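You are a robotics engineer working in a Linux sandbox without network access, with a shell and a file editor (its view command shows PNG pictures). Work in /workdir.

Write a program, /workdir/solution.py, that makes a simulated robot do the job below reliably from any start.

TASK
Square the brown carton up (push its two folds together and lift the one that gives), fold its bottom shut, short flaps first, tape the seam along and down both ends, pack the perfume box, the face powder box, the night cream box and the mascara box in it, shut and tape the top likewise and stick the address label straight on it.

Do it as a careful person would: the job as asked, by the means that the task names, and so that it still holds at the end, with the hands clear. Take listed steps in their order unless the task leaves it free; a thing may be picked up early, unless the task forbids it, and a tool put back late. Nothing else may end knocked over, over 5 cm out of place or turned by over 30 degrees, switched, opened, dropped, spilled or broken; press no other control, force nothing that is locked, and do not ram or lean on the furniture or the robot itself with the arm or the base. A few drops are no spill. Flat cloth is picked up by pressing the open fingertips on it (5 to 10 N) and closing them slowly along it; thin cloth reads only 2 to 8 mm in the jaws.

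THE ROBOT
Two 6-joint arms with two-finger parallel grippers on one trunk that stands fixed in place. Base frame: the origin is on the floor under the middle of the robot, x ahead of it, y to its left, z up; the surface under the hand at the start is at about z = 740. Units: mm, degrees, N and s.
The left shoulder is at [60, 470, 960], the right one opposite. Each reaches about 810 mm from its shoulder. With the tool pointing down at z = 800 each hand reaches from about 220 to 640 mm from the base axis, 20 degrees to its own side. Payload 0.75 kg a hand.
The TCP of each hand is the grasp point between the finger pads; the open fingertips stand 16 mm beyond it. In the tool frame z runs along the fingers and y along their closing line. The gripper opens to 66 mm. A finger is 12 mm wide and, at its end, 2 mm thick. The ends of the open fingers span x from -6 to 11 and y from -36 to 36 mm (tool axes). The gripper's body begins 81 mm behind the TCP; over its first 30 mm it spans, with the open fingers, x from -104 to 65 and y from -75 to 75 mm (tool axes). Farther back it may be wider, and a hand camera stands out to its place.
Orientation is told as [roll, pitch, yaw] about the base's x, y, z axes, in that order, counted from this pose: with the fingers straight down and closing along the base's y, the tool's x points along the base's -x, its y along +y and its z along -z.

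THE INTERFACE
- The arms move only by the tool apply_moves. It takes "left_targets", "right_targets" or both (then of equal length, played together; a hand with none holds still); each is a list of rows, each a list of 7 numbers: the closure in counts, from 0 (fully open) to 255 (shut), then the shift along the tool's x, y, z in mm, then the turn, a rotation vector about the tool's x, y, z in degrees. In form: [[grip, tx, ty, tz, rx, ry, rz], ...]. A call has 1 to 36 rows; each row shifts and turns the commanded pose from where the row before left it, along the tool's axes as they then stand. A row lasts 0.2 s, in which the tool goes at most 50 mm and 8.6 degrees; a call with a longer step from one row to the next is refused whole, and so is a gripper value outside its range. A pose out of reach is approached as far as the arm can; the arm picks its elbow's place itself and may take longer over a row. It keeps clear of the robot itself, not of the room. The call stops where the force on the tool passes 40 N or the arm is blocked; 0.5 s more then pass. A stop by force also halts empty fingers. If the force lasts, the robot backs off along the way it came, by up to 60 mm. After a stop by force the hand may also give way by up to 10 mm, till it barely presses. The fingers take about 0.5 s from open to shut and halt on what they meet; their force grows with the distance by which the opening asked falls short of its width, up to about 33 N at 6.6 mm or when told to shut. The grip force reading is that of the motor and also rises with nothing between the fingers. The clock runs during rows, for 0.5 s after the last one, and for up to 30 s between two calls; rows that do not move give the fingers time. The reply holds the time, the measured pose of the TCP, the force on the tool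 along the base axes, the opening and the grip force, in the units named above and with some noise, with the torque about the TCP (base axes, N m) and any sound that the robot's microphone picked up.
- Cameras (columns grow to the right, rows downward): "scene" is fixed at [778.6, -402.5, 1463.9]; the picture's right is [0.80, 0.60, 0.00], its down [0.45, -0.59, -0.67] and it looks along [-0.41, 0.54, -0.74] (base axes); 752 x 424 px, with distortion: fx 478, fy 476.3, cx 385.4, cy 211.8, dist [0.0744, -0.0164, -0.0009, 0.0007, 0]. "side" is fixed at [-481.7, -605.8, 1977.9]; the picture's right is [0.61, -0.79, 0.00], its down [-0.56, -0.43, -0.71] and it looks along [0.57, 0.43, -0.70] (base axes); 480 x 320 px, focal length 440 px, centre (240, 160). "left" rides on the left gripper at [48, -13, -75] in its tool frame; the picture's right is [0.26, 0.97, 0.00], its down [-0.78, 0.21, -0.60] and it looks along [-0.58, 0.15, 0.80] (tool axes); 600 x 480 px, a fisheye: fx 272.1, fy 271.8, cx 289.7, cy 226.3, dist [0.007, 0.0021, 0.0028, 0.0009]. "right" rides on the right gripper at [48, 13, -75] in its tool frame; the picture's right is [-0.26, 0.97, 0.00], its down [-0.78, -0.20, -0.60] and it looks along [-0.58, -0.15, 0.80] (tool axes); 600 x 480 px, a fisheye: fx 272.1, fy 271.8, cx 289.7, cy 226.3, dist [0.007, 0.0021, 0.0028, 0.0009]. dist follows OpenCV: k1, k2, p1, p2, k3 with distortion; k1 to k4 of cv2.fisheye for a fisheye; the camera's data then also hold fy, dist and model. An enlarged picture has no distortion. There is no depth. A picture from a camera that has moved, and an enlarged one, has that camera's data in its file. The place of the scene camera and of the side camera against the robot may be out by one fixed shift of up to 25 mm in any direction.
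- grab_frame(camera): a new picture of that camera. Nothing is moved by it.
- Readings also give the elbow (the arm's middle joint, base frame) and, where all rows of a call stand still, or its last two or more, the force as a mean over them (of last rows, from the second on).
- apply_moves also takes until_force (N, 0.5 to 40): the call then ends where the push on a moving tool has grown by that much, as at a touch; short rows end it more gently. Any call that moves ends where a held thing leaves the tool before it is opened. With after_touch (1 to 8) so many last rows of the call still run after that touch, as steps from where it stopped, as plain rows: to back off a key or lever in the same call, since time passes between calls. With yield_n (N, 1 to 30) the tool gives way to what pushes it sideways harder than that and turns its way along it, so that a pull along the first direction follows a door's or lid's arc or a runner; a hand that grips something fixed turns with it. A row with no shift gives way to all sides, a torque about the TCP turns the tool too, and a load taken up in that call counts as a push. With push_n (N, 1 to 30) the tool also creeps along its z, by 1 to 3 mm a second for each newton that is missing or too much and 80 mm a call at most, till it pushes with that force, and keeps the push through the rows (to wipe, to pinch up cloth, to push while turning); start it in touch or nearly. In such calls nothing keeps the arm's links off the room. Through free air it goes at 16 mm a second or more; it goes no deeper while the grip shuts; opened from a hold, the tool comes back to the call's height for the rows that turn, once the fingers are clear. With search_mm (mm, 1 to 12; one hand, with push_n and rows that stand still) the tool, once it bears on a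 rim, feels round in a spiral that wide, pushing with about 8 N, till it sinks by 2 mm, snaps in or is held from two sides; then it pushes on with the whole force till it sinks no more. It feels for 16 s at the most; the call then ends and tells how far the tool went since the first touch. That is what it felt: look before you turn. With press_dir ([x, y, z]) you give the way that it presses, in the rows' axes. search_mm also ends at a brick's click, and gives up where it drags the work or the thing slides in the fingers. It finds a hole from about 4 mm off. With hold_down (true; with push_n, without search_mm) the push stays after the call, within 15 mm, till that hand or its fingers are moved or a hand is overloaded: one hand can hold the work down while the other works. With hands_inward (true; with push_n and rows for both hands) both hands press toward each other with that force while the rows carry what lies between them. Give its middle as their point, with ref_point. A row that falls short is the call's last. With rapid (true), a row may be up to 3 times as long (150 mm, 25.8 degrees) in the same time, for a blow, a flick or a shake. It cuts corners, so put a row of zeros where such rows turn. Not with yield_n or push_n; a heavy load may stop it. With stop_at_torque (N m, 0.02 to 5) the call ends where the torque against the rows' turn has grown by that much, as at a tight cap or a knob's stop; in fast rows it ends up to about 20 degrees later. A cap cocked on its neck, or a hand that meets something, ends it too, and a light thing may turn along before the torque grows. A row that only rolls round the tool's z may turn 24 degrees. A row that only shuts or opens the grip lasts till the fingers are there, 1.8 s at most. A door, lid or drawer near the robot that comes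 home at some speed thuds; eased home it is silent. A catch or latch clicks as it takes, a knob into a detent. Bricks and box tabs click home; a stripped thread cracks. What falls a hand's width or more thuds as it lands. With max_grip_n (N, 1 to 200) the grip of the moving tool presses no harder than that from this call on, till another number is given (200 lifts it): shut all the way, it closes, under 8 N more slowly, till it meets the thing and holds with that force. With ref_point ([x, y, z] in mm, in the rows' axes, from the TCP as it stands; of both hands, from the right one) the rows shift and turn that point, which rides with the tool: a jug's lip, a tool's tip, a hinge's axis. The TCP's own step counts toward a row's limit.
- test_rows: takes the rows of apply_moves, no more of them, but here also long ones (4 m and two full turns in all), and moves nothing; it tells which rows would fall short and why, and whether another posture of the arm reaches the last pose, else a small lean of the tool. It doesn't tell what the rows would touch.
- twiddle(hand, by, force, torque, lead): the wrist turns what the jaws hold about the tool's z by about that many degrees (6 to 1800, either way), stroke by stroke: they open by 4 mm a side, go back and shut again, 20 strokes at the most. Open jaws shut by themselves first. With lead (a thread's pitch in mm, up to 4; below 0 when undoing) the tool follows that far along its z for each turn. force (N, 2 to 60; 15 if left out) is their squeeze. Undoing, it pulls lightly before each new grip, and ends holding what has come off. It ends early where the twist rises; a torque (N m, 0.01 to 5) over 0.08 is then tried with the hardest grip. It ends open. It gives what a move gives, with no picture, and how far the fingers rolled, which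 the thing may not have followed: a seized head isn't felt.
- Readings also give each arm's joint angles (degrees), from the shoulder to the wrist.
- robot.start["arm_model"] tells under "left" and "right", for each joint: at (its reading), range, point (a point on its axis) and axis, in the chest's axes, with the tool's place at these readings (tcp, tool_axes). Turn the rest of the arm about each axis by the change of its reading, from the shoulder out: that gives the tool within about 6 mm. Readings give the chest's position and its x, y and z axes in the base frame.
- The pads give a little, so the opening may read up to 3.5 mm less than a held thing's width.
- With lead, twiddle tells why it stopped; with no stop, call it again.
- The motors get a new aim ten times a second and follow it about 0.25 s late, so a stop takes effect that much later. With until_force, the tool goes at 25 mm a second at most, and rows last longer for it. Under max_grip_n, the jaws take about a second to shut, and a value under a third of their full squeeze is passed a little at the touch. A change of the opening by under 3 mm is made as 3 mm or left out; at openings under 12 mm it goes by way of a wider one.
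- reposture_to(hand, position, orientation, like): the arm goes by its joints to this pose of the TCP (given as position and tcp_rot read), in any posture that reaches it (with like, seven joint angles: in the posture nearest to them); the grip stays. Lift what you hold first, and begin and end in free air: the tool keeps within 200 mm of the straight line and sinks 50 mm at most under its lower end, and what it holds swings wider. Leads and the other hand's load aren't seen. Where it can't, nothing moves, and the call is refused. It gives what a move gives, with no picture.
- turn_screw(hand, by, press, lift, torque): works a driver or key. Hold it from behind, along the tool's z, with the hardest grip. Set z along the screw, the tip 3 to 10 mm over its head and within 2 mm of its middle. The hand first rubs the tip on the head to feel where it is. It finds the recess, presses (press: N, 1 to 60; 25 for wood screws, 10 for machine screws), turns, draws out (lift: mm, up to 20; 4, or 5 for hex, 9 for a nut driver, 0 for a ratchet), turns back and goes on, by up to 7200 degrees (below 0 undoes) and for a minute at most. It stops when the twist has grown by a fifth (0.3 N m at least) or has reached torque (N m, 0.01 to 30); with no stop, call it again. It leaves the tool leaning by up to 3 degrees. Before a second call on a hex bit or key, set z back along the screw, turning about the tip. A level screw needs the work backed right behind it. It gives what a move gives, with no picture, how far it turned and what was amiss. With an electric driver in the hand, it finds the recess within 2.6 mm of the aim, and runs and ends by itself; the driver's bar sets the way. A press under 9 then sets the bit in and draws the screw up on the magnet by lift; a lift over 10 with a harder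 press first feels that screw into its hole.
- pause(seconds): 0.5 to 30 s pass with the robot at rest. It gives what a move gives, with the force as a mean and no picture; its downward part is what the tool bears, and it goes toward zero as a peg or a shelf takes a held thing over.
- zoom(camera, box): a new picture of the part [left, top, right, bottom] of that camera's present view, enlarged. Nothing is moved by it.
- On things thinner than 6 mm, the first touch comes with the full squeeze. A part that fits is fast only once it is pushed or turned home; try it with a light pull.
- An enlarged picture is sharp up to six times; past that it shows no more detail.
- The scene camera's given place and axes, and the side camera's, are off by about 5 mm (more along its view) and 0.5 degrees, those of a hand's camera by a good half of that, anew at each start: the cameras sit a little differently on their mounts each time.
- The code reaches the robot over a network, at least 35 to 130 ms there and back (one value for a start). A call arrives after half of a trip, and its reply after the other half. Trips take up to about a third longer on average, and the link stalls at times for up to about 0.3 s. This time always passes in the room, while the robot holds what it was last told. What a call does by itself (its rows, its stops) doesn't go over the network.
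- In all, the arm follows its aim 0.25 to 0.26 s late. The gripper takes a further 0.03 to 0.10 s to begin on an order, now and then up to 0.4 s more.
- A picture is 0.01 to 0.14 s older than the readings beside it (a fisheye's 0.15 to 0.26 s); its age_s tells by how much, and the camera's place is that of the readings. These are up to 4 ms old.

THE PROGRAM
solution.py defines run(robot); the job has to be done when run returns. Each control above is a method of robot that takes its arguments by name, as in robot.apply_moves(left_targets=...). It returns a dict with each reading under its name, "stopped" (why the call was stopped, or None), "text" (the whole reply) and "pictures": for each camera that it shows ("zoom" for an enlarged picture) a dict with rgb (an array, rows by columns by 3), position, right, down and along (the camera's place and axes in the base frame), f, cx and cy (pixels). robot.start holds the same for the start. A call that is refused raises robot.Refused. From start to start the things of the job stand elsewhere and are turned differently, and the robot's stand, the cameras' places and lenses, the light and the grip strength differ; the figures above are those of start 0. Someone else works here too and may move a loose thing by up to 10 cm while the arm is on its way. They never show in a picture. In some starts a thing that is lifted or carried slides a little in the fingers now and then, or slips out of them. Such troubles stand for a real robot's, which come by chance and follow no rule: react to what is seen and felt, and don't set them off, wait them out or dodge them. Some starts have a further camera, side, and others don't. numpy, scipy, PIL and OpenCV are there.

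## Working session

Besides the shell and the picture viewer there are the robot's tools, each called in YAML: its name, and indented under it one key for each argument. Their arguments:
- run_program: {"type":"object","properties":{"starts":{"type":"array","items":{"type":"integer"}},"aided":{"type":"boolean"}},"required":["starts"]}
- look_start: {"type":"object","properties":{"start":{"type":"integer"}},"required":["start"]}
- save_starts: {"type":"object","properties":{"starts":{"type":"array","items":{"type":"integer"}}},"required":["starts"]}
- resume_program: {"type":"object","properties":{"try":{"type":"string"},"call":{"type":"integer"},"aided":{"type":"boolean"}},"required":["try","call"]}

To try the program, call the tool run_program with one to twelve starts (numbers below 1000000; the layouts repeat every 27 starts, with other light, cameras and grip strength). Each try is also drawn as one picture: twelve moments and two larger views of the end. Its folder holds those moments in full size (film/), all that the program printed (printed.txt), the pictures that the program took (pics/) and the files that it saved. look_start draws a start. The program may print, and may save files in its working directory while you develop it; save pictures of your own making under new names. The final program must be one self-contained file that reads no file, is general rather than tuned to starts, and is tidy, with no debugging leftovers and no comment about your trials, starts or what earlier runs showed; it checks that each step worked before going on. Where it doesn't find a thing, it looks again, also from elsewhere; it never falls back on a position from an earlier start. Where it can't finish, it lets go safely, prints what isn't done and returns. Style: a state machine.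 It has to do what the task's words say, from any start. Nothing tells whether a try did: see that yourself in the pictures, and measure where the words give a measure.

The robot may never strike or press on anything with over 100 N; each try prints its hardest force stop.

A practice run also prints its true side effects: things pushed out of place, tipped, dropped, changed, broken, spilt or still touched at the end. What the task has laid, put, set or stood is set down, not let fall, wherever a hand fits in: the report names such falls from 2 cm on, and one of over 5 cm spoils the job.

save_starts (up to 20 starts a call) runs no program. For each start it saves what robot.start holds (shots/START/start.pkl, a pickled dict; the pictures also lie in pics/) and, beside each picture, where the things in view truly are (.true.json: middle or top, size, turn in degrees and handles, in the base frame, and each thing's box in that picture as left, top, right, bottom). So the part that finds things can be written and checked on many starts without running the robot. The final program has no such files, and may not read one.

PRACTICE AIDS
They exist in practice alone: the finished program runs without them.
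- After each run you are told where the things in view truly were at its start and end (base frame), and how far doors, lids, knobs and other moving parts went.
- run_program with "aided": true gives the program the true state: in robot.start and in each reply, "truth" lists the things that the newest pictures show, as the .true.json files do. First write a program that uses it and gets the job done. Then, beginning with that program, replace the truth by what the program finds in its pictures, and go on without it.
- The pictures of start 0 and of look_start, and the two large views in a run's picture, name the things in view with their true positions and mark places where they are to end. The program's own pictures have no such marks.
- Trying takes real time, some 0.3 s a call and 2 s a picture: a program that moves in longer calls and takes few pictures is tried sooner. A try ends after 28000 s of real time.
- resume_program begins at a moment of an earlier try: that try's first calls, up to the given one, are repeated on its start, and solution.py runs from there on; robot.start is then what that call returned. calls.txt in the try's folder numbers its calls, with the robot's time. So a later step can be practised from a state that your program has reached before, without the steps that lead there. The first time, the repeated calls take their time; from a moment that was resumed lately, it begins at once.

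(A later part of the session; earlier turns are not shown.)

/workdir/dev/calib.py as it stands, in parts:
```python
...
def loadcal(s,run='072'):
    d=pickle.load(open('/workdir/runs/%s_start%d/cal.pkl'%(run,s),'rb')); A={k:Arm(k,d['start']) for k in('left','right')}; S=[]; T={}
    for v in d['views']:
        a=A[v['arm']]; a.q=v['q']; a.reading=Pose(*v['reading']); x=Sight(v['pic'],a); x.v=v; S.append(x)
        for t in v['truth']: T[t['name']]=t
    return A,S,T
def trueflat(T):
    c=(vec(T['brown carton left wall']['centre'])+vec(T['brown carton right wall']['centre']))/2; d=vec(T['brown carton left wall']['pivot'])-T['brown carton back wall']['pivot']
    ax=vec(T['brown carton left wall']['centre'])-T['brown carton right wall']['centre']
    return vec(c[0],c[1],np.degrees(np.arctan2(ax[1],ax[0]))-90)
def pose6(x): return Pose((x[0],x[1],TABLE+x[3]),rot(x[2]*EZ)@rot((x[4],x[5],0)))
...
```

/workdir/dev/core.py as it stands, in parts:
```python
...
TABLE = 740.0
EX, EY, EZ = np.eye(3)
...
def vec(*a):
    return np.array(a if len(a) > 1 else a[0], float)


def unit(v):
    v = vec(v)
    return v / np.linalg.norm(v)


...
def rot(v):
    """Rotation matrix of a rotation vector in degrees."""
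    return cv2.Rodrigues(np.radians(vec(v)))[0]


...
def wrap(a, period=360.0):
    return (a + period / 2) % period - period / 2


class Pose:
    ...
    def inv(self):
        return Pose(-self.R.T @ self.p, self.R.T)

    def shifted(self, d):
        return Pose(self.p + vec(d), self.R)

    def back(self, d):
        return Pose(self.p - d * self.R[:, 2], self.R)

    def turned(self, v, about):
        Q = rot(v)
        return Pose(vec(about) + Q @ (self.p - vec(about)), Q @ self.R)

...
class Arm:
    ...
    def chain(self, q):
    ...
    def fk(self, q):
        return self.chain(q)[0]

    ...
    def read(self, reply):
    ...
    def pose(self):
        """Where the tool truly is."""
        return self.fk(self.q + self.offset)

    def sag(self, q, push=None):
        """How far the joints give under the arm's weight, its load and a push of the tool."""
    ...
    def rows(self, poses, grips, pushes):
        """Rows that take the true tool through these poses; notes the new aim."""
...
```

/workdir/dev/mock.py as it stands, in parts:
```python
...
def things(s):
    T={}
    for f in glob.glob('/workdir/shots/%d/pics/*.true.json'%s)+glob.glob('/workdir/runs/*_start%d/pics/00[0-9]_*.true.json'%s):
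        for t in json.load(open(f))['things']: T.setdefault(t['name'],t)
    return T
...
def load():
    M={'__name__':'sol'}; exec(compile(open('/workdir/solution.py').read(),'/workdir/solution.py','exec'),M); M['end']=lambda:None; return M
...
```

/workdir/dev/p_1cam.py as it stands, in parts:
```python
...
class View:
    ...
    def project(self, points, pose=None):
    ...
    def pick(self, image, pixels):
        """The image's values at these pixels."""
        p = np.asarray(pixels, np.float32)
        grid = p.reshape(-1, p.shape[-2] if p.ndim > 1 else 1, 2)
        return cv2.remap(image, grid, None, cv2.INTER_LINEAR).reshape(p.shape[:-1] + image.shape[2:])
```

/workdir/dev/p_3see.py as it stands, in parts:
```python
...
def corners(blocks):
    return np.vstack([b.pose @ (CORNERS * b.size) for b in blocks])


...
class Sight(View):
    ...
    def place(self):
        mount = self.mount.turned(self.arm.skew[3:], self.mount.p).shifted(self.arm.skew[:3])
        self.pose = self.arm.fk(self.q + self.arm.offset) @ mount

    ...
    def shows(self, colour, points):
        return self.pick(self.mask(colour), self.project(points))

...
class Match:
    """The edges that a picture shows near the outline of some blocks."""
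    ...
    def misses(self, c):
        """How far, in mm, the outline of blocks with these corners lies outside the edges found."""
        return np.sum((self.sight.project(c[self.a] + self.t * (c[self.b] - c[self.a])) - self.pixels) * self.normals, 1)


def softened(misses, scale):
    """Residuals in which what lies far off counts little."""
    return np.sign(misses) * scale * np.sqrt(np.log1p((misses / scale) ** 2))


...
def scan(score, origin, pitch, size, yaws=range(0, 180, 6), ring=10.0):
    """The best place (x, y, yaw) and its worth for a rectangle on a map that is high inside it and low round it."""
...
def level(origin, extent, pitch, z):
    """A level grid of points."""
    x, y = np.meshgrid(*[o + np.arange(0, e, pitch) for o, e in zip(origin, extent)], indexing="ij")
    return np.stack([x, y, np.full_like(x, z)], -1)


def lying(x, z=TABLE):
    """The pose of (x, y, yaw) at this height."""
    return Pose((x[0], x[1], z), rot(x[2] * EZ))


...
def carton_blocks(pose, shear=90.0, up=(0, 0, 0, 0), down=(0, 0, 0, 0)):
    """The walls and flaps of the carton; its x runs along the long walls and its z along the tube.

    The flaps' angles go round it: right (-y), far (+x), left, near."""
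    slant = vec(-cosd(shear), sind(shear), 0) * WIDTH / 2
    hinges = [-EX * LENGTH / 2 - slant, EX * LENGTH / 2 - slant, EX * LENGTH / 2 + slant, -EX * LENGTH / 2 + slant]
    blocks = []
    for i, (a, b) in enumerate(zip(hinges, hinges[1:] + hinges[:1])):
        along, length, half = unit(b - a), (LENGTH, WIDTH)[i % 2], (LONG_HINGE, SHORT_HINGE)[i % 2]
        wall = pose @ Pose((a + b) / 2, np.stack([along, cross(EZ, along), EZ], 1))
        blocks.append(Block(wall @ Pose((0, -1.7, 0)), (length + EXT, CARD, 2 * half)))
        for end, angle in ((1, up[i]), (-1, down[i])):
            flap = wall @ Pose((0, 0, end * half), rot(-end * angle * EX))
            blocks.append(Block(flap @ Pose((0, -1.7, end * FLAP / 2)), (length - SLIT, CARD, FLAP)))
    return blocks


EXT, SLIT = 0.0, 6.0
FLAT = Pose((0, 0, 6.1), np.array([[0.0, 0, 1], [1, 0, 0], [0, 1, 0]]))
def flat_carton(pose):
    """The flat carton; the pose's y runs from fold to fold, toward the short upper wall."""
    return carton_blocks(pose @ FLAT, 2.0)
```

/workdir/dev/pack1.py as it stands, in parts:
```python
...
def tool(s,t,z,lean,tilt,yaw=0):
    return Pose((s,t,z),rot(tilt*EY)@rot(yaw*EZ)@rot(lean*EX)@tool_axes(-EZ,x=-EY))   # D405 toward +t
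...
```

View /workdir/v/a.png

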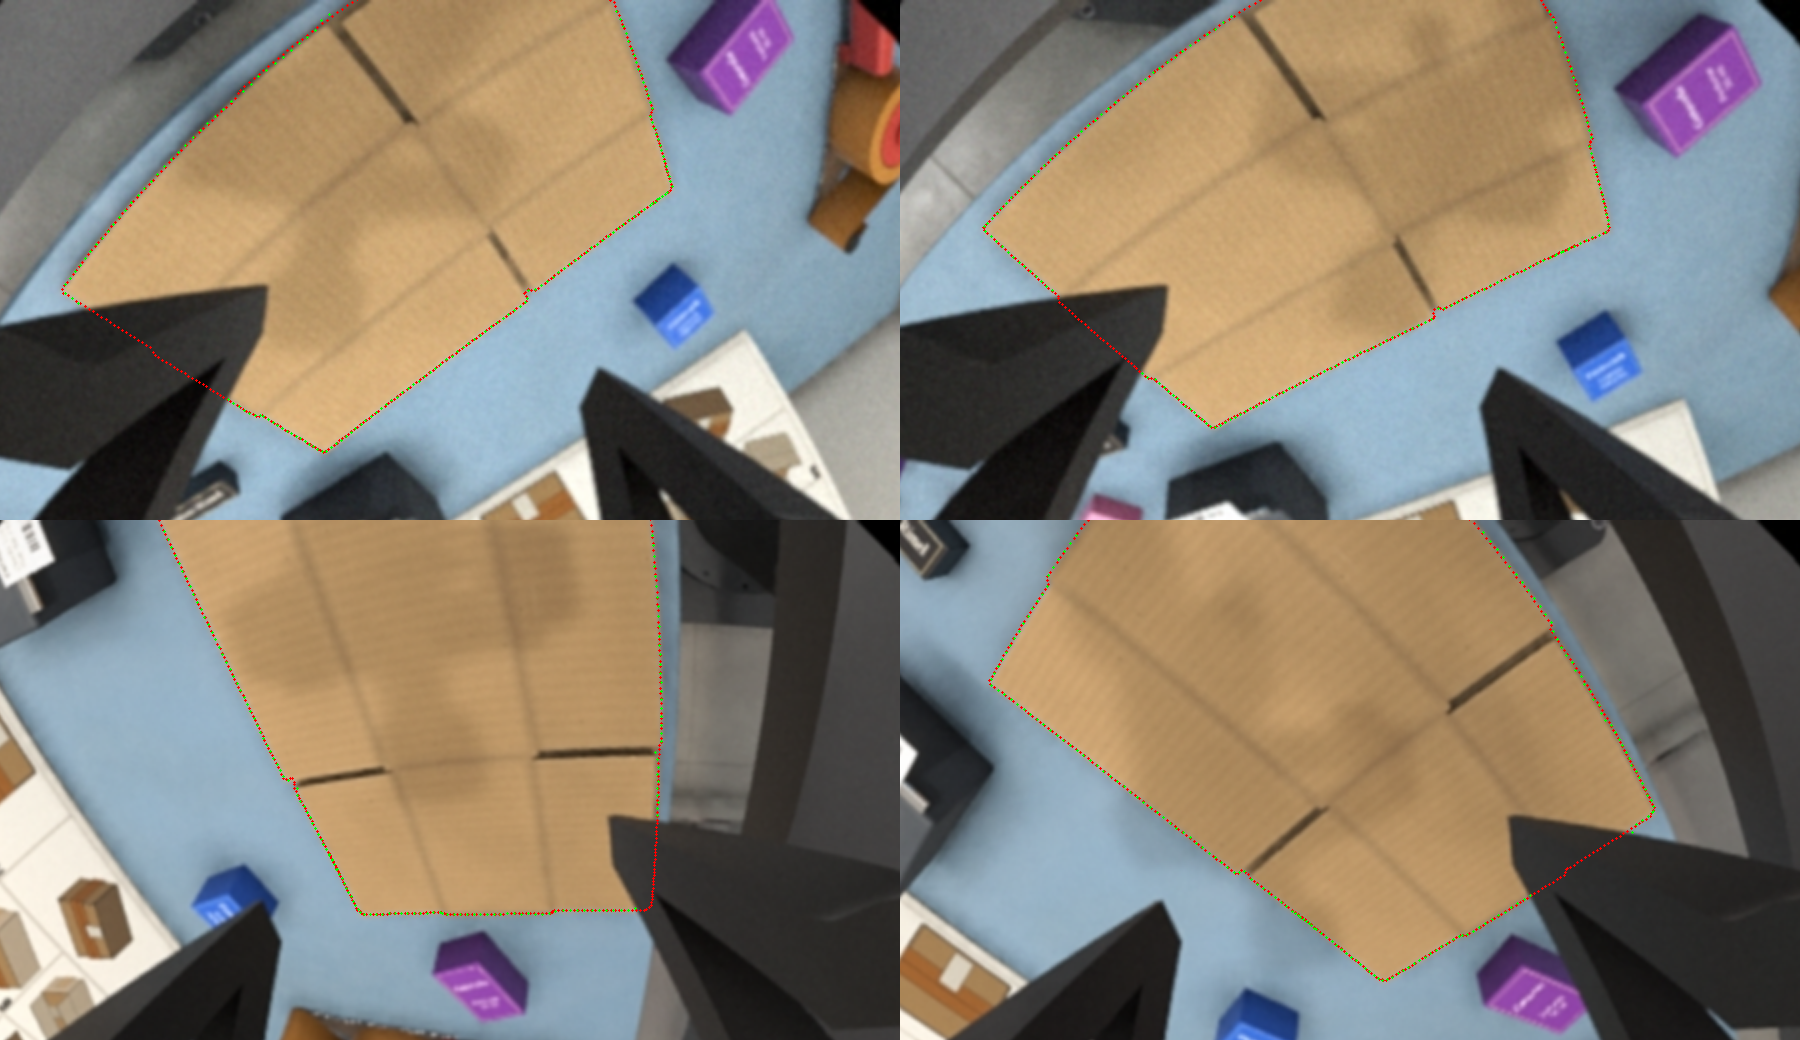

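```bash
cd /workdir; cat > /tmp/c2.py <<'E'
exec(open('/workdir/dev/calib.py').read())
def first(S):
    M=[];X=[]
    for s in S:
        O=(100,-400); G=level(O,(700,900),6.,TABLE+8)
        x,w=scan(s.shows('card',G)-s.shows('table',G),O,6.,(230,340),ring=25); x[2]=wrap(x[2],180)
        y,share,err=fit([s],lambda x:flat_carton(pose6(x)),np.r_[x,0,0,0],(20,20,8,15,4,4),'card',(20,12,6,3))
        M.append(Match(s,flat_carton(pose6(y)),'card',3)); X.append(y[:3])
    return M,np.median(X,0)
SP=vec(1,.7,.8,2,1.2,4,2,2,2,.25,.25,.25)
def solve(A,S,M,x0,dims=False):
    arms=list(A.values())
    def res(p):
        global EXT,SLIT
        for i,a in enumerate(arms): a.offset,a.skew=np.split(p[3+12*i:15+12*i]*SP,2)
        for s in S: s.place()
        b=0
        if dims: EXT,SLIT,b=p[27],6+p[28],p[29]
        c=corners(flat_carton(lying(x0+p[:3])))
        return np.concatenate([softened(m.misses(c)+b/np.linalg.norm(m.normals,axis=1)**1*0+b*np.linalg.norm(m.normals,axis=1),1.5)/2.5 for m in M]+[p[3:27],p[27:]/10])
    r=least_squares(res,np.zeros(30 if dims else 27)); res(r.x); return r.x
if __name__=='__main__':
  for st in (1,4,26):
    EXT,SLIT=0,6
    A,S,T=loadcal(st); S=S[2:]; M,x0=first(S); p=solve(A,S,M,x0,True); x=x0+p[:3]
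    M=[Match(s,flat_carton(lying(x)),'card',3) for s in S]; p=solve(A,S,M,x,True); x=x+p[:3]
    print(st,'carton',x,'true',trueflat(T),'dims',p[27:])
    for a in A.values(): print('  ',a.offset,a.skew)
    c=corners(flat_carton(lying(x))); print('   rms',vec([m.misses(c).std() for m in M]))
    if st==4:
      for s in S:
        y,share,err=fit([s],lambda x:flat_carton(pose6(x)),np.r_[x,0,0,0],(20,20,8,15,4,4),'card',(3,3)); print('   ',s.q.round(),y-np.r_[x,0,0,0],err)
E
python3 /tmp/c2.py
```

```text
1 carton [394.69  33.43  -0.68] true [395.  35.   0.] dims [-0.77  1.75  0.12]
   [ 1.02  0.23 -0.49 -1.2  -0.59  4.95] [-3.84 -1.26  1.37 -0.21 -0.41  0.01]
   [-0.68 -0.16 -0.09  1.22  1.22 -4.85] [-2.01  1.1   1.62 -0.08 -0.04 -0.04]
   rms [0.39 0.3  0.33 0.26 0.26 0.31 0.25 0.22 0.28 0.22 0.25 0.27 0.59 0.52 0.27 0.21 0.25 0.41 0.23 0.2  0.39 0.43 0.41 0.29 0.41 0.39 0.54 0.34 0.41 0.59]
4 carton [345.23  47.49   1.96] true [342.5   48.5    1.99] dims [-1.36  2.3   0.05]
   [-0.64 -0.31 -0.01  2.4  -0.33  0.11] [-2.46 -0.5  -5.03 -0.33  0.04  0.02]
   [-0.97 -0.15 -0.01  2.    0.46  1.01] [ 0.99 -2.63  1.74 -0.09 -0.43  0.04]
   rms [0.56 0.6  0.32 0.34 0.33 0.37 0.28 0.35 0.38 0.39 0.57 0.23 0.4  0.39 0.35 0.46 0.67 0.43 0.44 0.33 0.38 0.44 0.44 0.35 0.35 0.48 0.47 0.62 0.74 0.36]
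    [ 88.   9. 113. -44.  58. 110.] [ 0.99  0.13  0.09 -0.11  0.09 -0.24] [0.92 0.81 0.37 0.58 0.36 0.28]
    [ 78.  28.  72. -27.  85.  32.] [ 0.02 -0.8   0.26  0.29  0.45 -0.03] [0.7  1.34 0.49 1.07 0.57 0.57]
    [ 69.  15.  88. -18.  70.  29.] [-0.34 -0.17  0.04  0.2   0.16 -0.09] [0.63 1.06 0.4  0.8  0.57 0.53]
    [  69.   23.   70.  -15.   83. -104.] [-0.02 -0.46  0.01  0.44  0.18 -0.4 ] [0.53 1.03 0.21 0.75 0.79 0.8 ]
    [ 66.  44.  38. -14. 104. -33.] [-0.07 -0.3  -0.05 -0.13 -0.11 -0.19] [0.64 1.42 0.37 1.35 0.76 1.16]
    [ 67.  13.  89. -11.  70. 115.] [-0.42 -0.52  0.09  0.17  0.2  -0.43] [0.31 0.97 0.23 1.1  0.48 0.69]
    [ 61.   9. 104. -11.  49.   0.] [-0.26 -0.22  0.12 -0.06  0.24 -0.33] [0.66 1.32 0.42 1.52 0.56 0.98]
    [63.  6. 96. -9. 65. 40.] [-0.43 -0.13  0.15  0.3   0.22 -0.16] [0.44 0.67 0.27 0.79 0.5  0.42]
    [  61.   -1.  105.   -8.   54. -101.] [-0.43  0.08  0.15 -0.04  0.11 -0.49] [0.57 0.82 0.24 1.51 0.84 0.62]
    [ 54.  45.  39.   2. 104.  78.] [-0.39  0.19 -0.05  0.08 -0.21 -0.62] [0.72 1.24 0.29 0.8  0.76 0.69]
    [ 32.  12.  92.  30.  72. 101.] [ 0.14 -0.16  0.12 -0.01  0.15 -0.03] [0.69 0.7  0.19 2.   0.55 1.66]
    [29. 46. 55. 34. 97. 55.] [ 0.07 -0.44  0.08  0.39  0.35 -0.37] [0.29 3.32 0.15 3.94 2.64 0.66]
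    [ 27.  24.  88.  39.  74. 145.] [-0.16 -0.19 -0.04 -0.62 -0.   -0.13] [0.87 2.43 0.41 6.39 3.   0.92]
    [ 32.   3. 120.  43.  46.  39.] [ 0.14 -0.3   0.05 -0.02  0.16 -0.37] [0.67 0.51 0.19 0.8  0.29 0.92]
    [18. 26. 85. 44. 84. 90.] [-0.02  0.06  0.01  1.62  0.53 -0.19] [0.6  0.29 0.17 6.74 2.39 0.6 ]
    [ 98.  22.  98. -57.  64. -71.] [-0.71  0.2   0.    0.81 -0.24  0.1 ] [0.64 0.71 0.32 0.72 0.38 0.3 ]
    [  85.    2.  120.  -51.   37. -156.] [ 1.31 -1.05  0.21 -2.38  0.04 -1.03] [2.71 1.95 0.37 6.03 0.7  2.04]
    [ 90.  37.  70. -43.  79.  40.] [-0.75  1.38 -0.45  0.13 -0.51 -0.25] [1.16 1.83 0.77 1.11 0.55 0.43]
    [ 77.  20.  85. -26.  59. -96.] [-0.14  0.63 -0.11  1.34 -0.75  0.22] [0.48 1.13 0.27 1.3  0.89 0.54]
    [ 66.  17.  87. -10.  55. -26.] [-0.21  0.47 -0.24  0.33 -0.35 -0.26] [0.5  2.84 0.45 1.23 0.68 0.65]
    [64. 39. 50. -6. 84. -1.] [-0.17  0.86 -0.29  0.38 -0.47 -0.09] [0.77 1.2  0.34 0.98 0.61 0.81]
    [ 63.  40.  40.  -0.  93. 137.] [-0.2   1.24 -0.16  0.55 -0.63  0.05] [0.58 1.17 0.25 1.09 0.65 0.96]
    [ 54.  24.  76.  10.  66. -11.] [ 0.03  0.28 -0.15  0.23 -0.17 -0.07] [0.77 0.88 0.35 1.02 0.58 0.61]
    [51. 40. 54. 14. 81. 47.] [-0.21  0.15 -0.05  0.2   0.03 -0.29] [0.64 0.83 0.27 0.59 0.45 0.68]
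    [ 49.  26.  76.  18.  64. -50.] [-0.21  1.41 -0.17  0.17 -0.43 -0.25] [0.59 1.97 0.26 0.89 0.54 0.57]
    [ 50.  33.  60.  18.  79. 142.] [-0.01  0.58 -0.08  0.68 -0.34 -0.19] [0.82 1.07 0.33 1.67 0.63 1.5 ]
    [45. 23. 72. 21. 75. 41.] [-0.13 -0.03 -0.14  0.34  0.03 -0.19] [0.46 0.55 0.21 0.71 0.35 0.61]
    [ 41.  13.  92.  27.  60. -48.] [-0.24  1.7  -0.2   0.13 -0.48 -0.31] [0.51 0.81 0.25 0.85 0.34 0.5 ]
    [ 37.  13. 110.  49.  44. -54.] [-0.52  1.7  -0.3   0.05 -0.48 -0.3 ] [0.75 0.8  0.33 0.88 0.32 0.45]
    [ 44.  12. 114.  55.  34. 149.] [ 0.02  0.01 -0.09  0.41 -0.15 -0.19] [0.73 0.56 0.3  0.73 0.26 0.55]
26 carton [455.88  -1.64   6.57] true [460.5    0.5    6.59] dims [0.3  0.79 0.1 ]
   [ 0.44  0.04 -0.04 -0.23  0.65  3.28] [-2.96 -1.15 -5.66 -0.42 -0.09  0.01]
   [ 0.64  0.48 -0.36 -2.28  1.86 -1.64] [-0.69  0.11  2.09  0.06 -0.15 -0.01]
   rms [0.13 0.22 0.23 0.28 0.24 0.28 0.25 0.17 0.23 0.4  0.27 0.28 0.2  0.24 0.32 0.29 0.25 0.22 0.2  0.69 0.29 0.2  0.26 0.2  0.26 0.27 0.38 0.54 0.45 0.29]
```

```bash
cd /workdir; cat > /tmp/c3.py <<'E'
src=open('/tmp/c2.py').read(); exec(src[:src.index("if __name__")])
EXT,SLIT=-0.6,7.6
D=[]
for st in (1,4,26):
    A,S,T=loadcal(st); S=S[2:]; M,x0=first(S); p=solve(A,S,M,x0); x=x0+p[:3]
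    M=[Match(s,flat_carton(lying(x)),'card',3) for s in S]
    for s in S: s.tau=s.arm.sag(s.q)/s.arm.GIVE; s.lag=s.v['lag']
    D.append((A,S,M,trueflat(T),p))
print(np.array([s.tau for s in D[0][1]])[::3])
def run(name,n,term,prior,free=0.4,cam=None):
    def res(p):
        out=[]; e=p[-n:]*prior
        for k,(A,S,M,x,_) in enumerate(D):
            pk=p[27*k:27*k+27]
            for i,a in enumerate(A.values()): a.offset,a.skew=np.split(pk[3+12*i:15+12*i]*SP,2)
            for s in S:
                q=s.q; s.q=q+term(s,e); s.place(); s.q=q
            c=corners(flat_carton(lying(x+pk[:3]*(free,free,.15))))
            out+=[m.misses(c)/2.5 for m in M]
        res.rms=np.concatenate(out).std()*2.5
        return np.concatenate(out+[p])
    r=least_squares(res,np.r_[np.concatenate([np.r_[0,0,0,d[4][3:]] for d in D]),np.zeros(n)],max_nfev=6); res(r.x)
    print(name,'cost %.1f rms %.3f'%(r.cost,res.rms),r.x[-n:]*prior,'+-',np.sqrt(np.diag(np.linalg.inv(r.jac.T@r.jac)))[-n:]*prior)
    for k in range(3): print('    ',r.x[27*k:27*k+3]*(free,free,.15),r.x[27*k+3:27*k+15]*SP,r.x[27*k+15:27*k+27]*SP)
run('none',1,lambda s,e:0,1)
run('flex',6,lambda s,e:e*s.tau,vec(.1,.3,.3,.5,.5,2))
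run('flex+lash',12,lambda s,e:e[:6]*s.tau+e[6:]*np.tanh(s.tau/.05),vec(.1,.3,.3,.5,.5,2,.3,.3,.3,.3,.3,.3))
run('flex+lag',12,lambda s,e:e[:6]*s.tau+e[6:]*s.lag,vec(.1,.3,.3,.5,.5,2,.3,.3,.3,.3,.3,.3))
E
time python3 /tmp/c3.py
```

```text
[[ 0.    5.16  2.3   0.16 -0.01  0.  ]
 [ 0.    4.41  2.3   0.08  0.07  0.  ]
 [ 0.    4.72  2.36 -0.03  0.05 -0.  ]
 [ 0.    5.09  2.32 -0.08 -0.   -0.  ]
 [ 0.    3.42  2.3  -0.18  0.08 -0.  ]
 [ 0.    4.56  2.36  0.21  0.06 -0.  ]
 [ 0.    5.43  2.35  0.15  0.04 -0.  ]
 [ 0.    4.64  2.43  0.09  0.13 -0.  ]
 [ 0.    4.83  2.42 -0.04  0.11 -0.  ]
 [ 0.    5.49  2.36 -0.18  0.04 -0.  ]]
none cost 255.7 rms 0.440 [0.] +- [1.]
     [-0.08 -0.59 -0.33] [ 0.9   0.25 -0.44 -1.17 -0.59  5.17 -3.83 -1.2   1.11 -0.2  -0.4   0.01] [-0.61 -0.21 -0.1   1.18  1.18 -5.14 -2.2   0.96  2.63 -0.1  -0.03 -0.05]
     [ 1.18 -0.87 -0.05] [-0.5  -0.21 -0.01  2.4  -0.28  0.21 -2.34  0.24 -6.15 -0.22  0.04  0.01] [-0.85 -0.12  0.04  2.02  0.45  1.13  1.63 -2.9   0.97 -0.13 -0.5   0.05]
     [-1.56 -0.58  0.06] [ 0.11  0.07 -0.13 -0.23  0.63  3.05 -3.36 -1.42 -4.25 -0.47 -0.04  0.02] [ 0.55  0.32 -0.41 -2.33  1.72 -1.86 -0.65  1.    5.56  0.18 -0.15 -0.02]
flex cost 250.9 rms 0.437 [-0.   -0.02 -0.01  0.06 -0.14 -0.  ] +- [0.1  0.01 0.05 0.08 0.12 2.  ]
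     [ 0.02 -0.58 -0.32] [ 0.88  0.34 -0.45 -1.15 -0.55  5.15 -3.78 -1.15  1.24 -0.19 -0.41  0.01] [-0.63 -0.1  -0.13  1.19  1.22 -5.16 -2.15  0.92  2.73 -0.11 -0.04 -0.05]
     [ 1.23 -0.79 -0.05] [-0.52 -0.13 -0.02  2.4  -0.25  0.2  -2.33  0.3  -6.12 -0.21  0.04  0.01] [-0.85 -0.   -0.    2.02  0.5   1.14  1.66 -2.86  0.98 -0.13 -0.51  0.05]
     [-1.38 -0.64  0.04] [ 0.1   0.12 -0.1  -0.23  0.64  3.01 -3.4  -1.24 -3.88 -0.44 -0.05  0.02] [ 0.52  0.44 -0.44 -2.32  1.76 -1.88 -0.71  0.93  5.57  0.17 -0.14 -0.02]
flex+lash cost 249.7 rms 0.437 [-0.   -0.02  0.01  0.08  0.03 -0.    0.    0.06 -0.11 -0.   -0.03 -0.  ] +- [0.1  0.01 0.06 0.11 0.17 2.   0.3  0.21 0.23 0.01 0.02 0.3 ]
     [-0.01 -0.55 -0.32] [ 0.88  0.29 -0.39 -1.16 -0.55  5.15 -3.75 -1.16  1.16 -0.19 -0.42  0.01] [-0.62 -0.16 -0.07  1.19  1.23 -5.15 -2.18  0.96  2.72 -0.1  -0.04 -0.05]
     [ 1.18 -0.74 -0.05] [-0.51 -0.19  0.05  2.4  -0.26  0.21 -2.3   0.28 -6.19 -0.21  0.04  0.  ] [-0.84 -0.06  0.05  2.02  0.5   1.15  1.68 -2.86  0.96 -0.13 -0.51  0.05]
     [-1.31 -0.65  0.04] [ 0.1   0.06 -0.04 -0.23  0.64  3.   -3.37 -1.21 -3.85 -0.44 -0.05  0.02] [ 0.52  0.39 -0.4  -2.32  1.77 -1.88 -0.67  0.91  5.53  0.17 -0.15 -0.02]
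flex+lag cost 249.3 rms 0.436 [ 0.   -0.01 -0.03  0.09 -0.09 -0.   -0.01 -0.    0.   -0.    0.01  0.  ] +- [0.1  0.01 0.06 0.08 0.13 2.   0.01 0.01 0.01 0.01 0.01 0.02]
     [-0.01 -0.58 -0.32] [ 0.88  0.35 -0.44 -1.16 -0.54  5.16 -3.79 -1.16  1.16 -0.19 -0.41  0.01] [-0.64 -0.14 -0.06  1.2   1.21 -5.17 -2.25  0.97  2.78 -0.1  -0.03 -0.05]
     [ 1.19 -0.76 -0.04] [-0.52 -0.13  0.01  2.41 -0.24  0.2  -2.31  0.43 -6.17 -0.19  0.04  0.  ] [-0.85 -0.02  0.03  2.03  0.51  1.14  1.64 -2.88  0.99 -0.13 -0.5   0.05]
     [-1.36 -0.64  0.04] [ 0.1   0.11 -0.05 -0.23  0.64  3.01 -3.37 -1.25 -3.85 -0.45 -0.05  0.02] [ 0.51  0.42 -0.4  -2.31  1.76 -1.89 -0.72  0.94  5.58  0.17 -0.14 -0.02]
real	0m46.088s
user	0m46.199s
sys	0m1.126s
```

```bash
cd /workdir; cat > /tmp/c4.py <<'E'
src=open('/tmp/c2.py').read(); exec(src[:src.index("if __name__")])
for st in (1,4,26):
    EXT,SLIT=-0.6,7.6
    A,S,T=loadcal(st); S=S[2:]; M,x0=first(S); p0=solve(A,S,M,x0); x=x0+p0[:3]
    M=[Match(s,flat_carton(lying(x)),'card',3) for s in S]; xt=trueflat(T); f0={s:(s.f.copy(),s.centre.copy()) for s in S}
    print(st,'ik-read',np.abs([s.q-vec(0)*0-s.v['q'] for s in S]).max())
    def run(name,prior,apply):
        prior=vec(prior); n=len(prior)
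        def res(p):
            e=p[27:]*prior
            for i,a in enumerate(A.values()): a.offset,a.skew=np.split(p[3+12*i:15+12*i]*SP,2)
            for s in S: s.f,s.centre=f0[s]; s.place()
            c=corners(flat_carton(lying(xt+p[:3]*10))); c=apply(e,c)
            out=np.concatenate([m.misses(c) for m in M]); res.rms=out.std(); return np.r_[softened(out,1.5)/2.5,p]
        r=least_squares(res,np.r_[0,0,0,p0[3:],np.zeros(n)],max_nfev=8); res(r.x)
        print('  %-8s cost %.1f rms %.3f'%(name,r.cost,res.rms),'err',r.x[:3]*10,r.x[27:]*prior,'skew',*[a.skew[:3] for a in A.values()])
    run('none',[1],lambda e,c:c)
    def foc(e,c):
        for s in S: i=3*(s.arm.side<0); s.f=s.f*(1+e[i]/100); s.centre=s.centre+e[i+1:i+3]
        return c
    run('focal',[2,3,3]*2,foc)
    run('z',[5],lambda e,c:c+e*EZ)
    run('tilt',[1,1],lambda e,c:(c-c.mean(0))@rot((*e,0)).T+c.mean(0))
    def dims(e,c):
        P=lying(xt); l=P.inv()@c; l[:,2]-=0; return P@(l*(1+e/vec(116,170,12)))
    run('dims',[2,2,2],dims)
    def base(e,c):
        for s in S: i=5*(s.arm.side<0); s.pose=s.pose.turned((*e[i+3:i+5],0),s.arm.points[1]).shifted(e[i:i+3])
        return c
    run('base',[3,3,3,.5,.5]*2,base)
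    def link(e,c):
        for s in S: i=2*(s.arm.side<0); _,P,_=s.arm.chain(s.q); s.pose=s.pose.shifted(unit(P[2]-P[1])*e[i]+unit(P[4]-P[2])*e[i+1])
        return c
    run('link',[3,3]*2,link)
E
time python3 /tmp/c4.py
```

```text
1 ik-read 0.0
  none     cost 56.9 rms 0.386 err [-0.38 -1.52 -0.7 ] [0.] skew [-3.96 -1.24  1.64] [-2.04  1.12  1.88]
  focal    cost 55.1 rms 0.382 err [-0.29 -1.6  -0.69] [ 0.45  0.11 -0.29 -0.18 -1.16  0.39] skew [-3.12 -1.42  0.53] [-2.29  0.69  2.29]
  z        cost 54.5 rms 0.374 err [-0.3 -1.5 -0.7] [1.78] skew [-3.97 -1.26  1.44] [-2.04  1.12  1.69]
  tilt     cost 52.3 rms 0.367 err [ 0.44 -1.75 -0.52] [-0.15 -0.24] skew [-3.87 -1.16  2.47] [-2.25  1.09  1.94]
  dims     cost 51.5 rms 0.370 err [-0.16 -1.77 -0.58] [0.55 0.66 1.04] skew [-3.74 -1.24  0.73] [-1.91  1.07  0.3 ]
  base     cost 45.2 rms 0.331 err [-0.34 -0.53 -0.42] [-0.8   0.49 -0.43  0.01  0.36  0.83 -0.44 -1.69  0.42  0.18] skew [-3.94 -1.13  1.93] [-2.33  1.08  1.4 ]
  link     cost 52.7 rms 0.371 err [-2.91 -0.73 -0.63] [-2.14 -0.63 -0.05 -0.81] skew [-3.73 -1.17  0.  ] [-2.06  1.04  1.53]
4 ik-read 0.0
  none     cost 80.2 rms 0.471 err [ 2.92 -1.01 -0.07] [0.] skew [-2.7  -0.25 -5.24] [ 1.08 -2.61  1.69]
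  focal    cost 78.4 rms 0.474 err [ 2.77 -0.99 -0.07] [-0.46 -0.79 -0.53 -0.    0.07 -1.21] skew [-3.13 -0.36 -3.82] [ 1.36 -2.47  1.88]
  z        cost 78.7 rms 0.464 err [ 3.07 -1.07 -0.11] [1.21] skew [-2.74 -0.21 -5.24] [ 1.08 -2.69  1.55]
  tilt     cost 67.4 rms 0.432 err [ 4.42 -0.66  0.15] [-0.1  -0.47] skew [-2.21 -0.25 -4.34] [ 0.84 -2.52  2.45]
  dims     cost 73.0 rms 0.451 err [ 2.71 -1.23 -0.01] [-0.03 -0.39  0.82] skew [-2.56 -0.36 -4.69] [ 0.92 -2.7   1.49]
  base     cost 58.6 rms 0.396 err [ 0.97 -0.29  0.02] [-0.16  1.89  1.27 -0.15  0.46  0.08 -1.87 -1.59  0.31  0.19] skew [-2.07 -0.25 -4.45] [ 0.83 -2.82  1.96]
  link     cost 72.9 rms 0.452 err [-0.72 -2.66 -0.15] [-0.76 -0.37 -2.67 -2.  ] skew [-2.67 -0.04 -5.71] [ 0.82 -2.79 -0.33]
26 ik-read 0.0
  none     cost 38.1 rms 0.349 err [-5.07 -2.2  -0.03] [0.] skew [-3.09 -1.11 -4.76] [-0.79 -0.07  2.66]
  focal    cost 35.3 rms 0.348 err [-4.97 -2.04  0.04] [-0.51 -1.42 -1.24  0.52 -0.14 -0.2 ] skew [-3.57 -1.53 -3.06] [-0.07  0.26  1.54]
  z        cost 38.1 rms 0.349 err [-5.06 -2.2  -0.03] [0.04] skew [-3.09 -1.11 -4.76] [-0.8  -0.07  2.66]
  tilt     cost 37.9 rms 0.348 err [-5.21 -2.27 -0.02] [-0.03  0.05] skew [-3.08 -1.14 -4.84] [-0.82 -0.09  2.49]
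  dims     cost 37.6 rms 0.344 err [-4.69 -2.18 -0.06] [-0.1   0.35  0.07] skew [-3.03 -1.09 -5.37] [-0.81  0.08  2.29]
  base     cost 36.3 rms 0.342 err [-3.69 -1.98 -0.12] [ 0.22 -1.25  0.82  0.18  0.18  0.11  1.43 -0.36 -0.08 -0.08] skew [-3.19 -0.94 -4.19] [-0.83  0.01  2.41]
  link     cost 36.0 rms 0.349 err [-3.7  -4.93 -0.26] [ 1.17  1.57 -1.03 -0.37] skew [-3.17 -1.11 -2.8 ] [-0.8  -0.03  1.86]
real	0m45.137s
user	0m59.268s
sys	0m0.511s
```

```bash
cd /workdir; cat > /tmp/c5.py <<'E'
src=open('/tmp/c2.py').read(); exec(src[:src.index("if __name__")])
EXT,SLIT=-0.6,7.6; rows=[]
for st in (1,4,26):
    A,S,T=loadcal(st); S=S[2:]; M,x0=first(S); p0=solve(A,S,M,x0); x=x0+p0[:3]
    M=[Match(s,flat_carton(lying(x)),'card',3) for s in S]; solve(A,S,M,x); row=[]
    for a in A.values():
        V=[s for s in S if s.arm is a]; im=np.uint8(np.percentile([s.rgb for s in V],75,axis=0)); s=V[0]; tool=a.fk(s.q+a.offset)
        y,x_=np.meshgrid(np.arange(-45,45,.1),np.arange(18,-12,-.1)); P=tool@np.stack([x_,y,0*y+16],-1)
        o=np.clip(s.pick(im,s.project(P))*1.6,0,255).astype(np.uint8)[...,::-1].copy()
        for yy in(-36,-33,33,36): cv2.line(o,(int((yy+45)*10),0),(int((yy+45)*10),300),(0,255,255))
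        for xx in(-6,0,11): cv2.line(o,(0,int((18-xx)*10)),(900,int((18-xx)*10)),(0,255,255))
        row.append(np.hstack([o[:,:220],o[:,-220:]]))
    rows.append(np.hstack(row))
cv2.imwrite('v/a.png',np.vstack(rows))
E
python3 /tmp/c5.py
```

```text
(no output)
```

View /workdir/v/a.png

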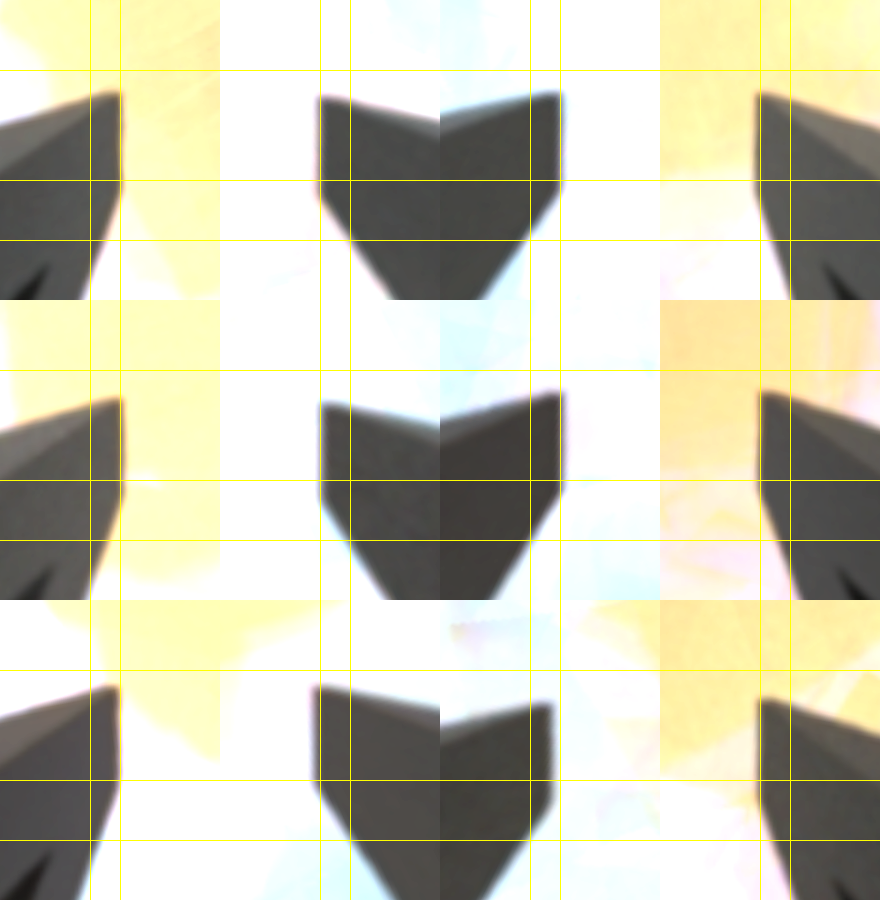

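```bash
cd /workdir
sed -i 's/^EXT, SLIT = 0.0, 6.0/SLIT = 7.0/; s/(length + EXT, CARD, 2 \* half)/(length, CARD, 2 * half)/' dev/p_3see.py
cat >> dev/calib.py <<'E'
def calibrated(st):
    import os
    A,S,T=loadcal(st); f='/tmp/cal%d.pkl'%st
    if not os.path.exists(f):
        src=open('/tmp/c2.py').read(); exec(src[src.index('def first'):src.index("if __name__")],globals())
        M,x0=first(S[2:]); p=solve(A,S[2:],M,x0); x=x0+p[:3]; M=[Match(s,flat_carton(lying(x)),'card',3) for s in S[2:]]; x=x+solve(A,S[2:],M,x)[:3]
        pickle.dump((x,[(a.offset,a.skew) for a in A.values()]),open(f,'wb'))
    x,o=pickle.load(open(f,'rb'))
    for a,k in zip(A.values(),o): a.offset,a.skew=k
    for s in S: s.place()
    return A,S,T,x
E
cat > /tmp/c6.py <<'E'
exec(open('/workdir/dev/calib.py').read()); rows=[]
for st in (1,4,26):
    A,S,T,x=calibrated(st); S=S[:2]+S[2::2]; O=(150,-560); t=time.time()
    zs=np.arange(0,260,10.); solid=[]
    for z in zs:
        G=level(O,(720,1240),4.,TABLE+z); solid.append(sum(s.shows('table',G) for s in S)<.5)
    solid=np.array(solid); h=np.cumprod(solid,0).sum(0)*10; print(time.time()-t)
    G=level(O,(720,1240),4.,TABLE+25); col=np.median([s.pick(s.rgb,s.project(G)) for s in S],0)
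    a=cv2.applyColorMap(np.uint8(np.clip(h*1.5,0,255)),cv2.COLORMAP_TURBO)
    rows.append(cv2.resize(np.hstack([a[::-1,::-1],np.uint8(col[::-1,::-1,::-1])]),None,fx=2.4,fy=2.4,interpolation=0))
cv2.imwrite('v/a.png',np.vstack(rows))
E
python3 /tmp/c6.py
```

```text
0.8464212417602539
0.7949991226196289
0.8465309143066406
```

View /workdir/v/a.png

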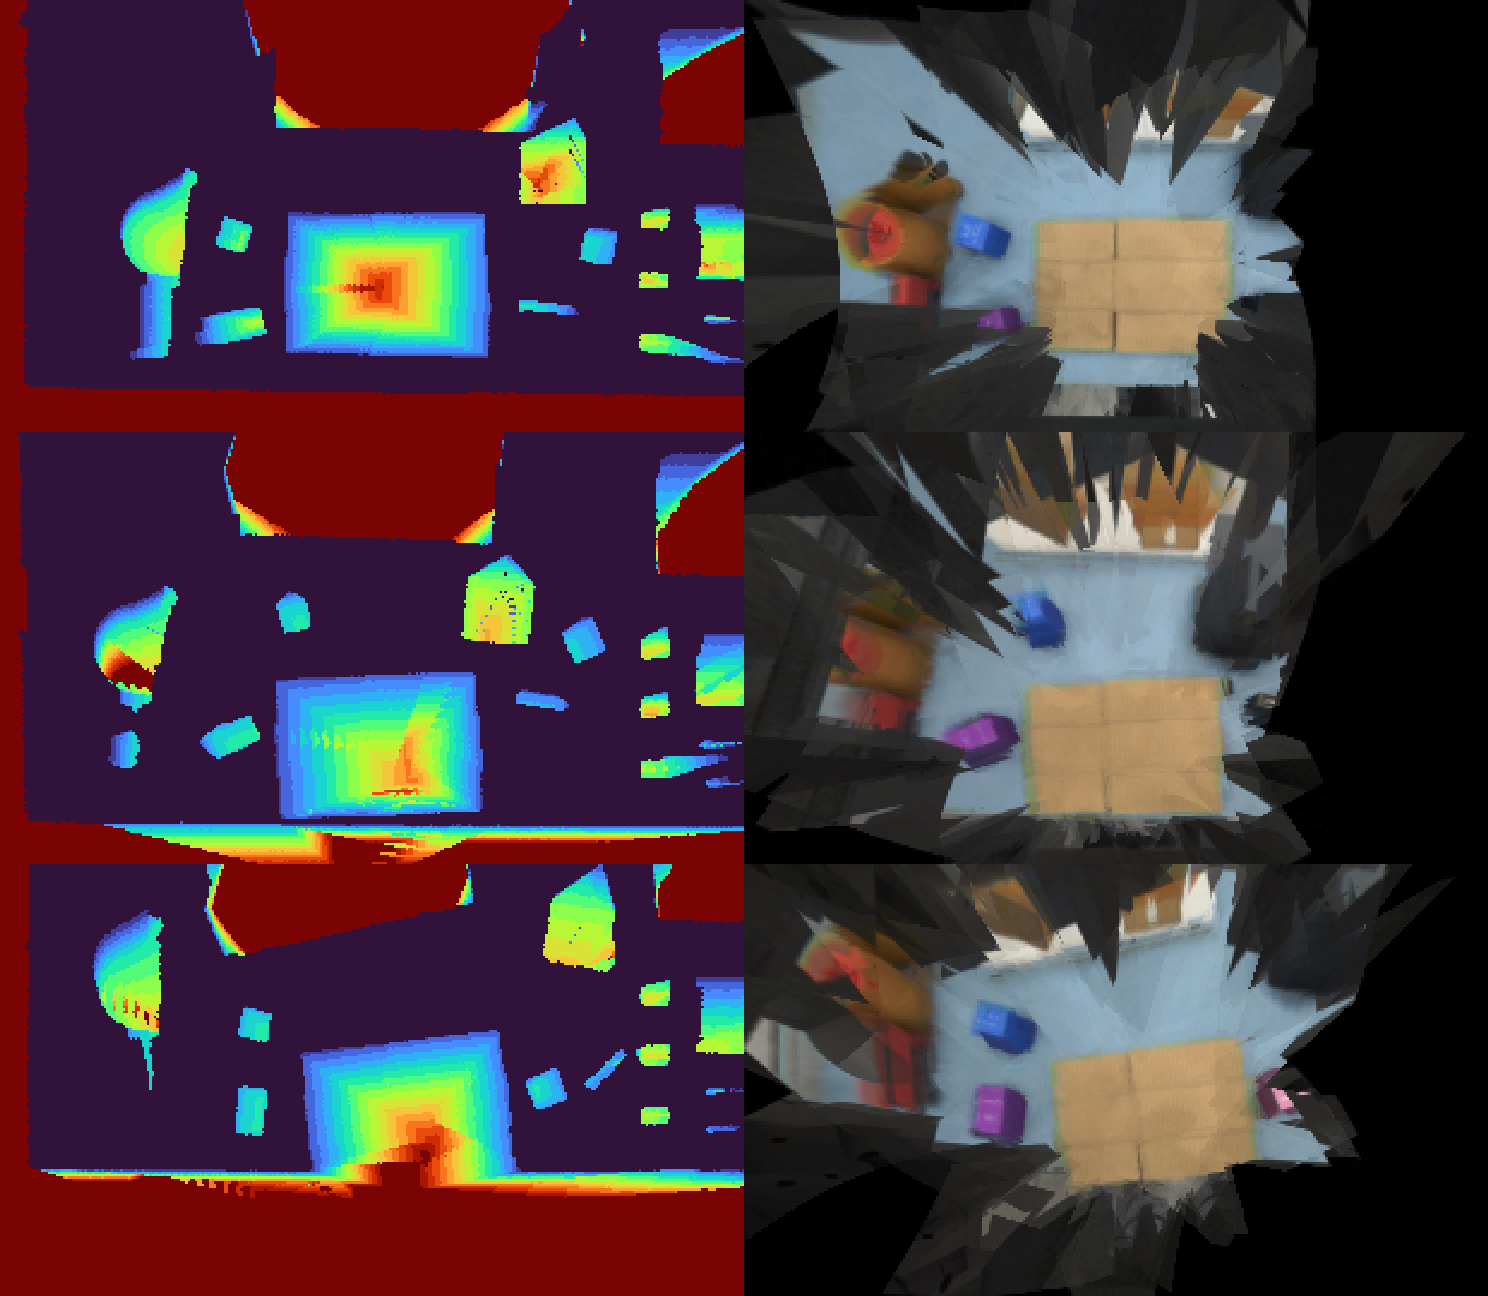

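```bash
cd /workdir
ls runs/0[45]*/pics/*_left.png runs/06*/pics/*_left.png | grep -v /000_ | tr '\n' ' '; python3 - <<'E'
import cv2,numpy as np
a=cv2.imread('runs/064_start1/film.png'); print(a.shape)
E
```

```text
runs/059_start1/pics/282_left.png (1000, 1280, 3)ls: cannot access 'runs/06*/pics/*_left.png': No such file or directory
```

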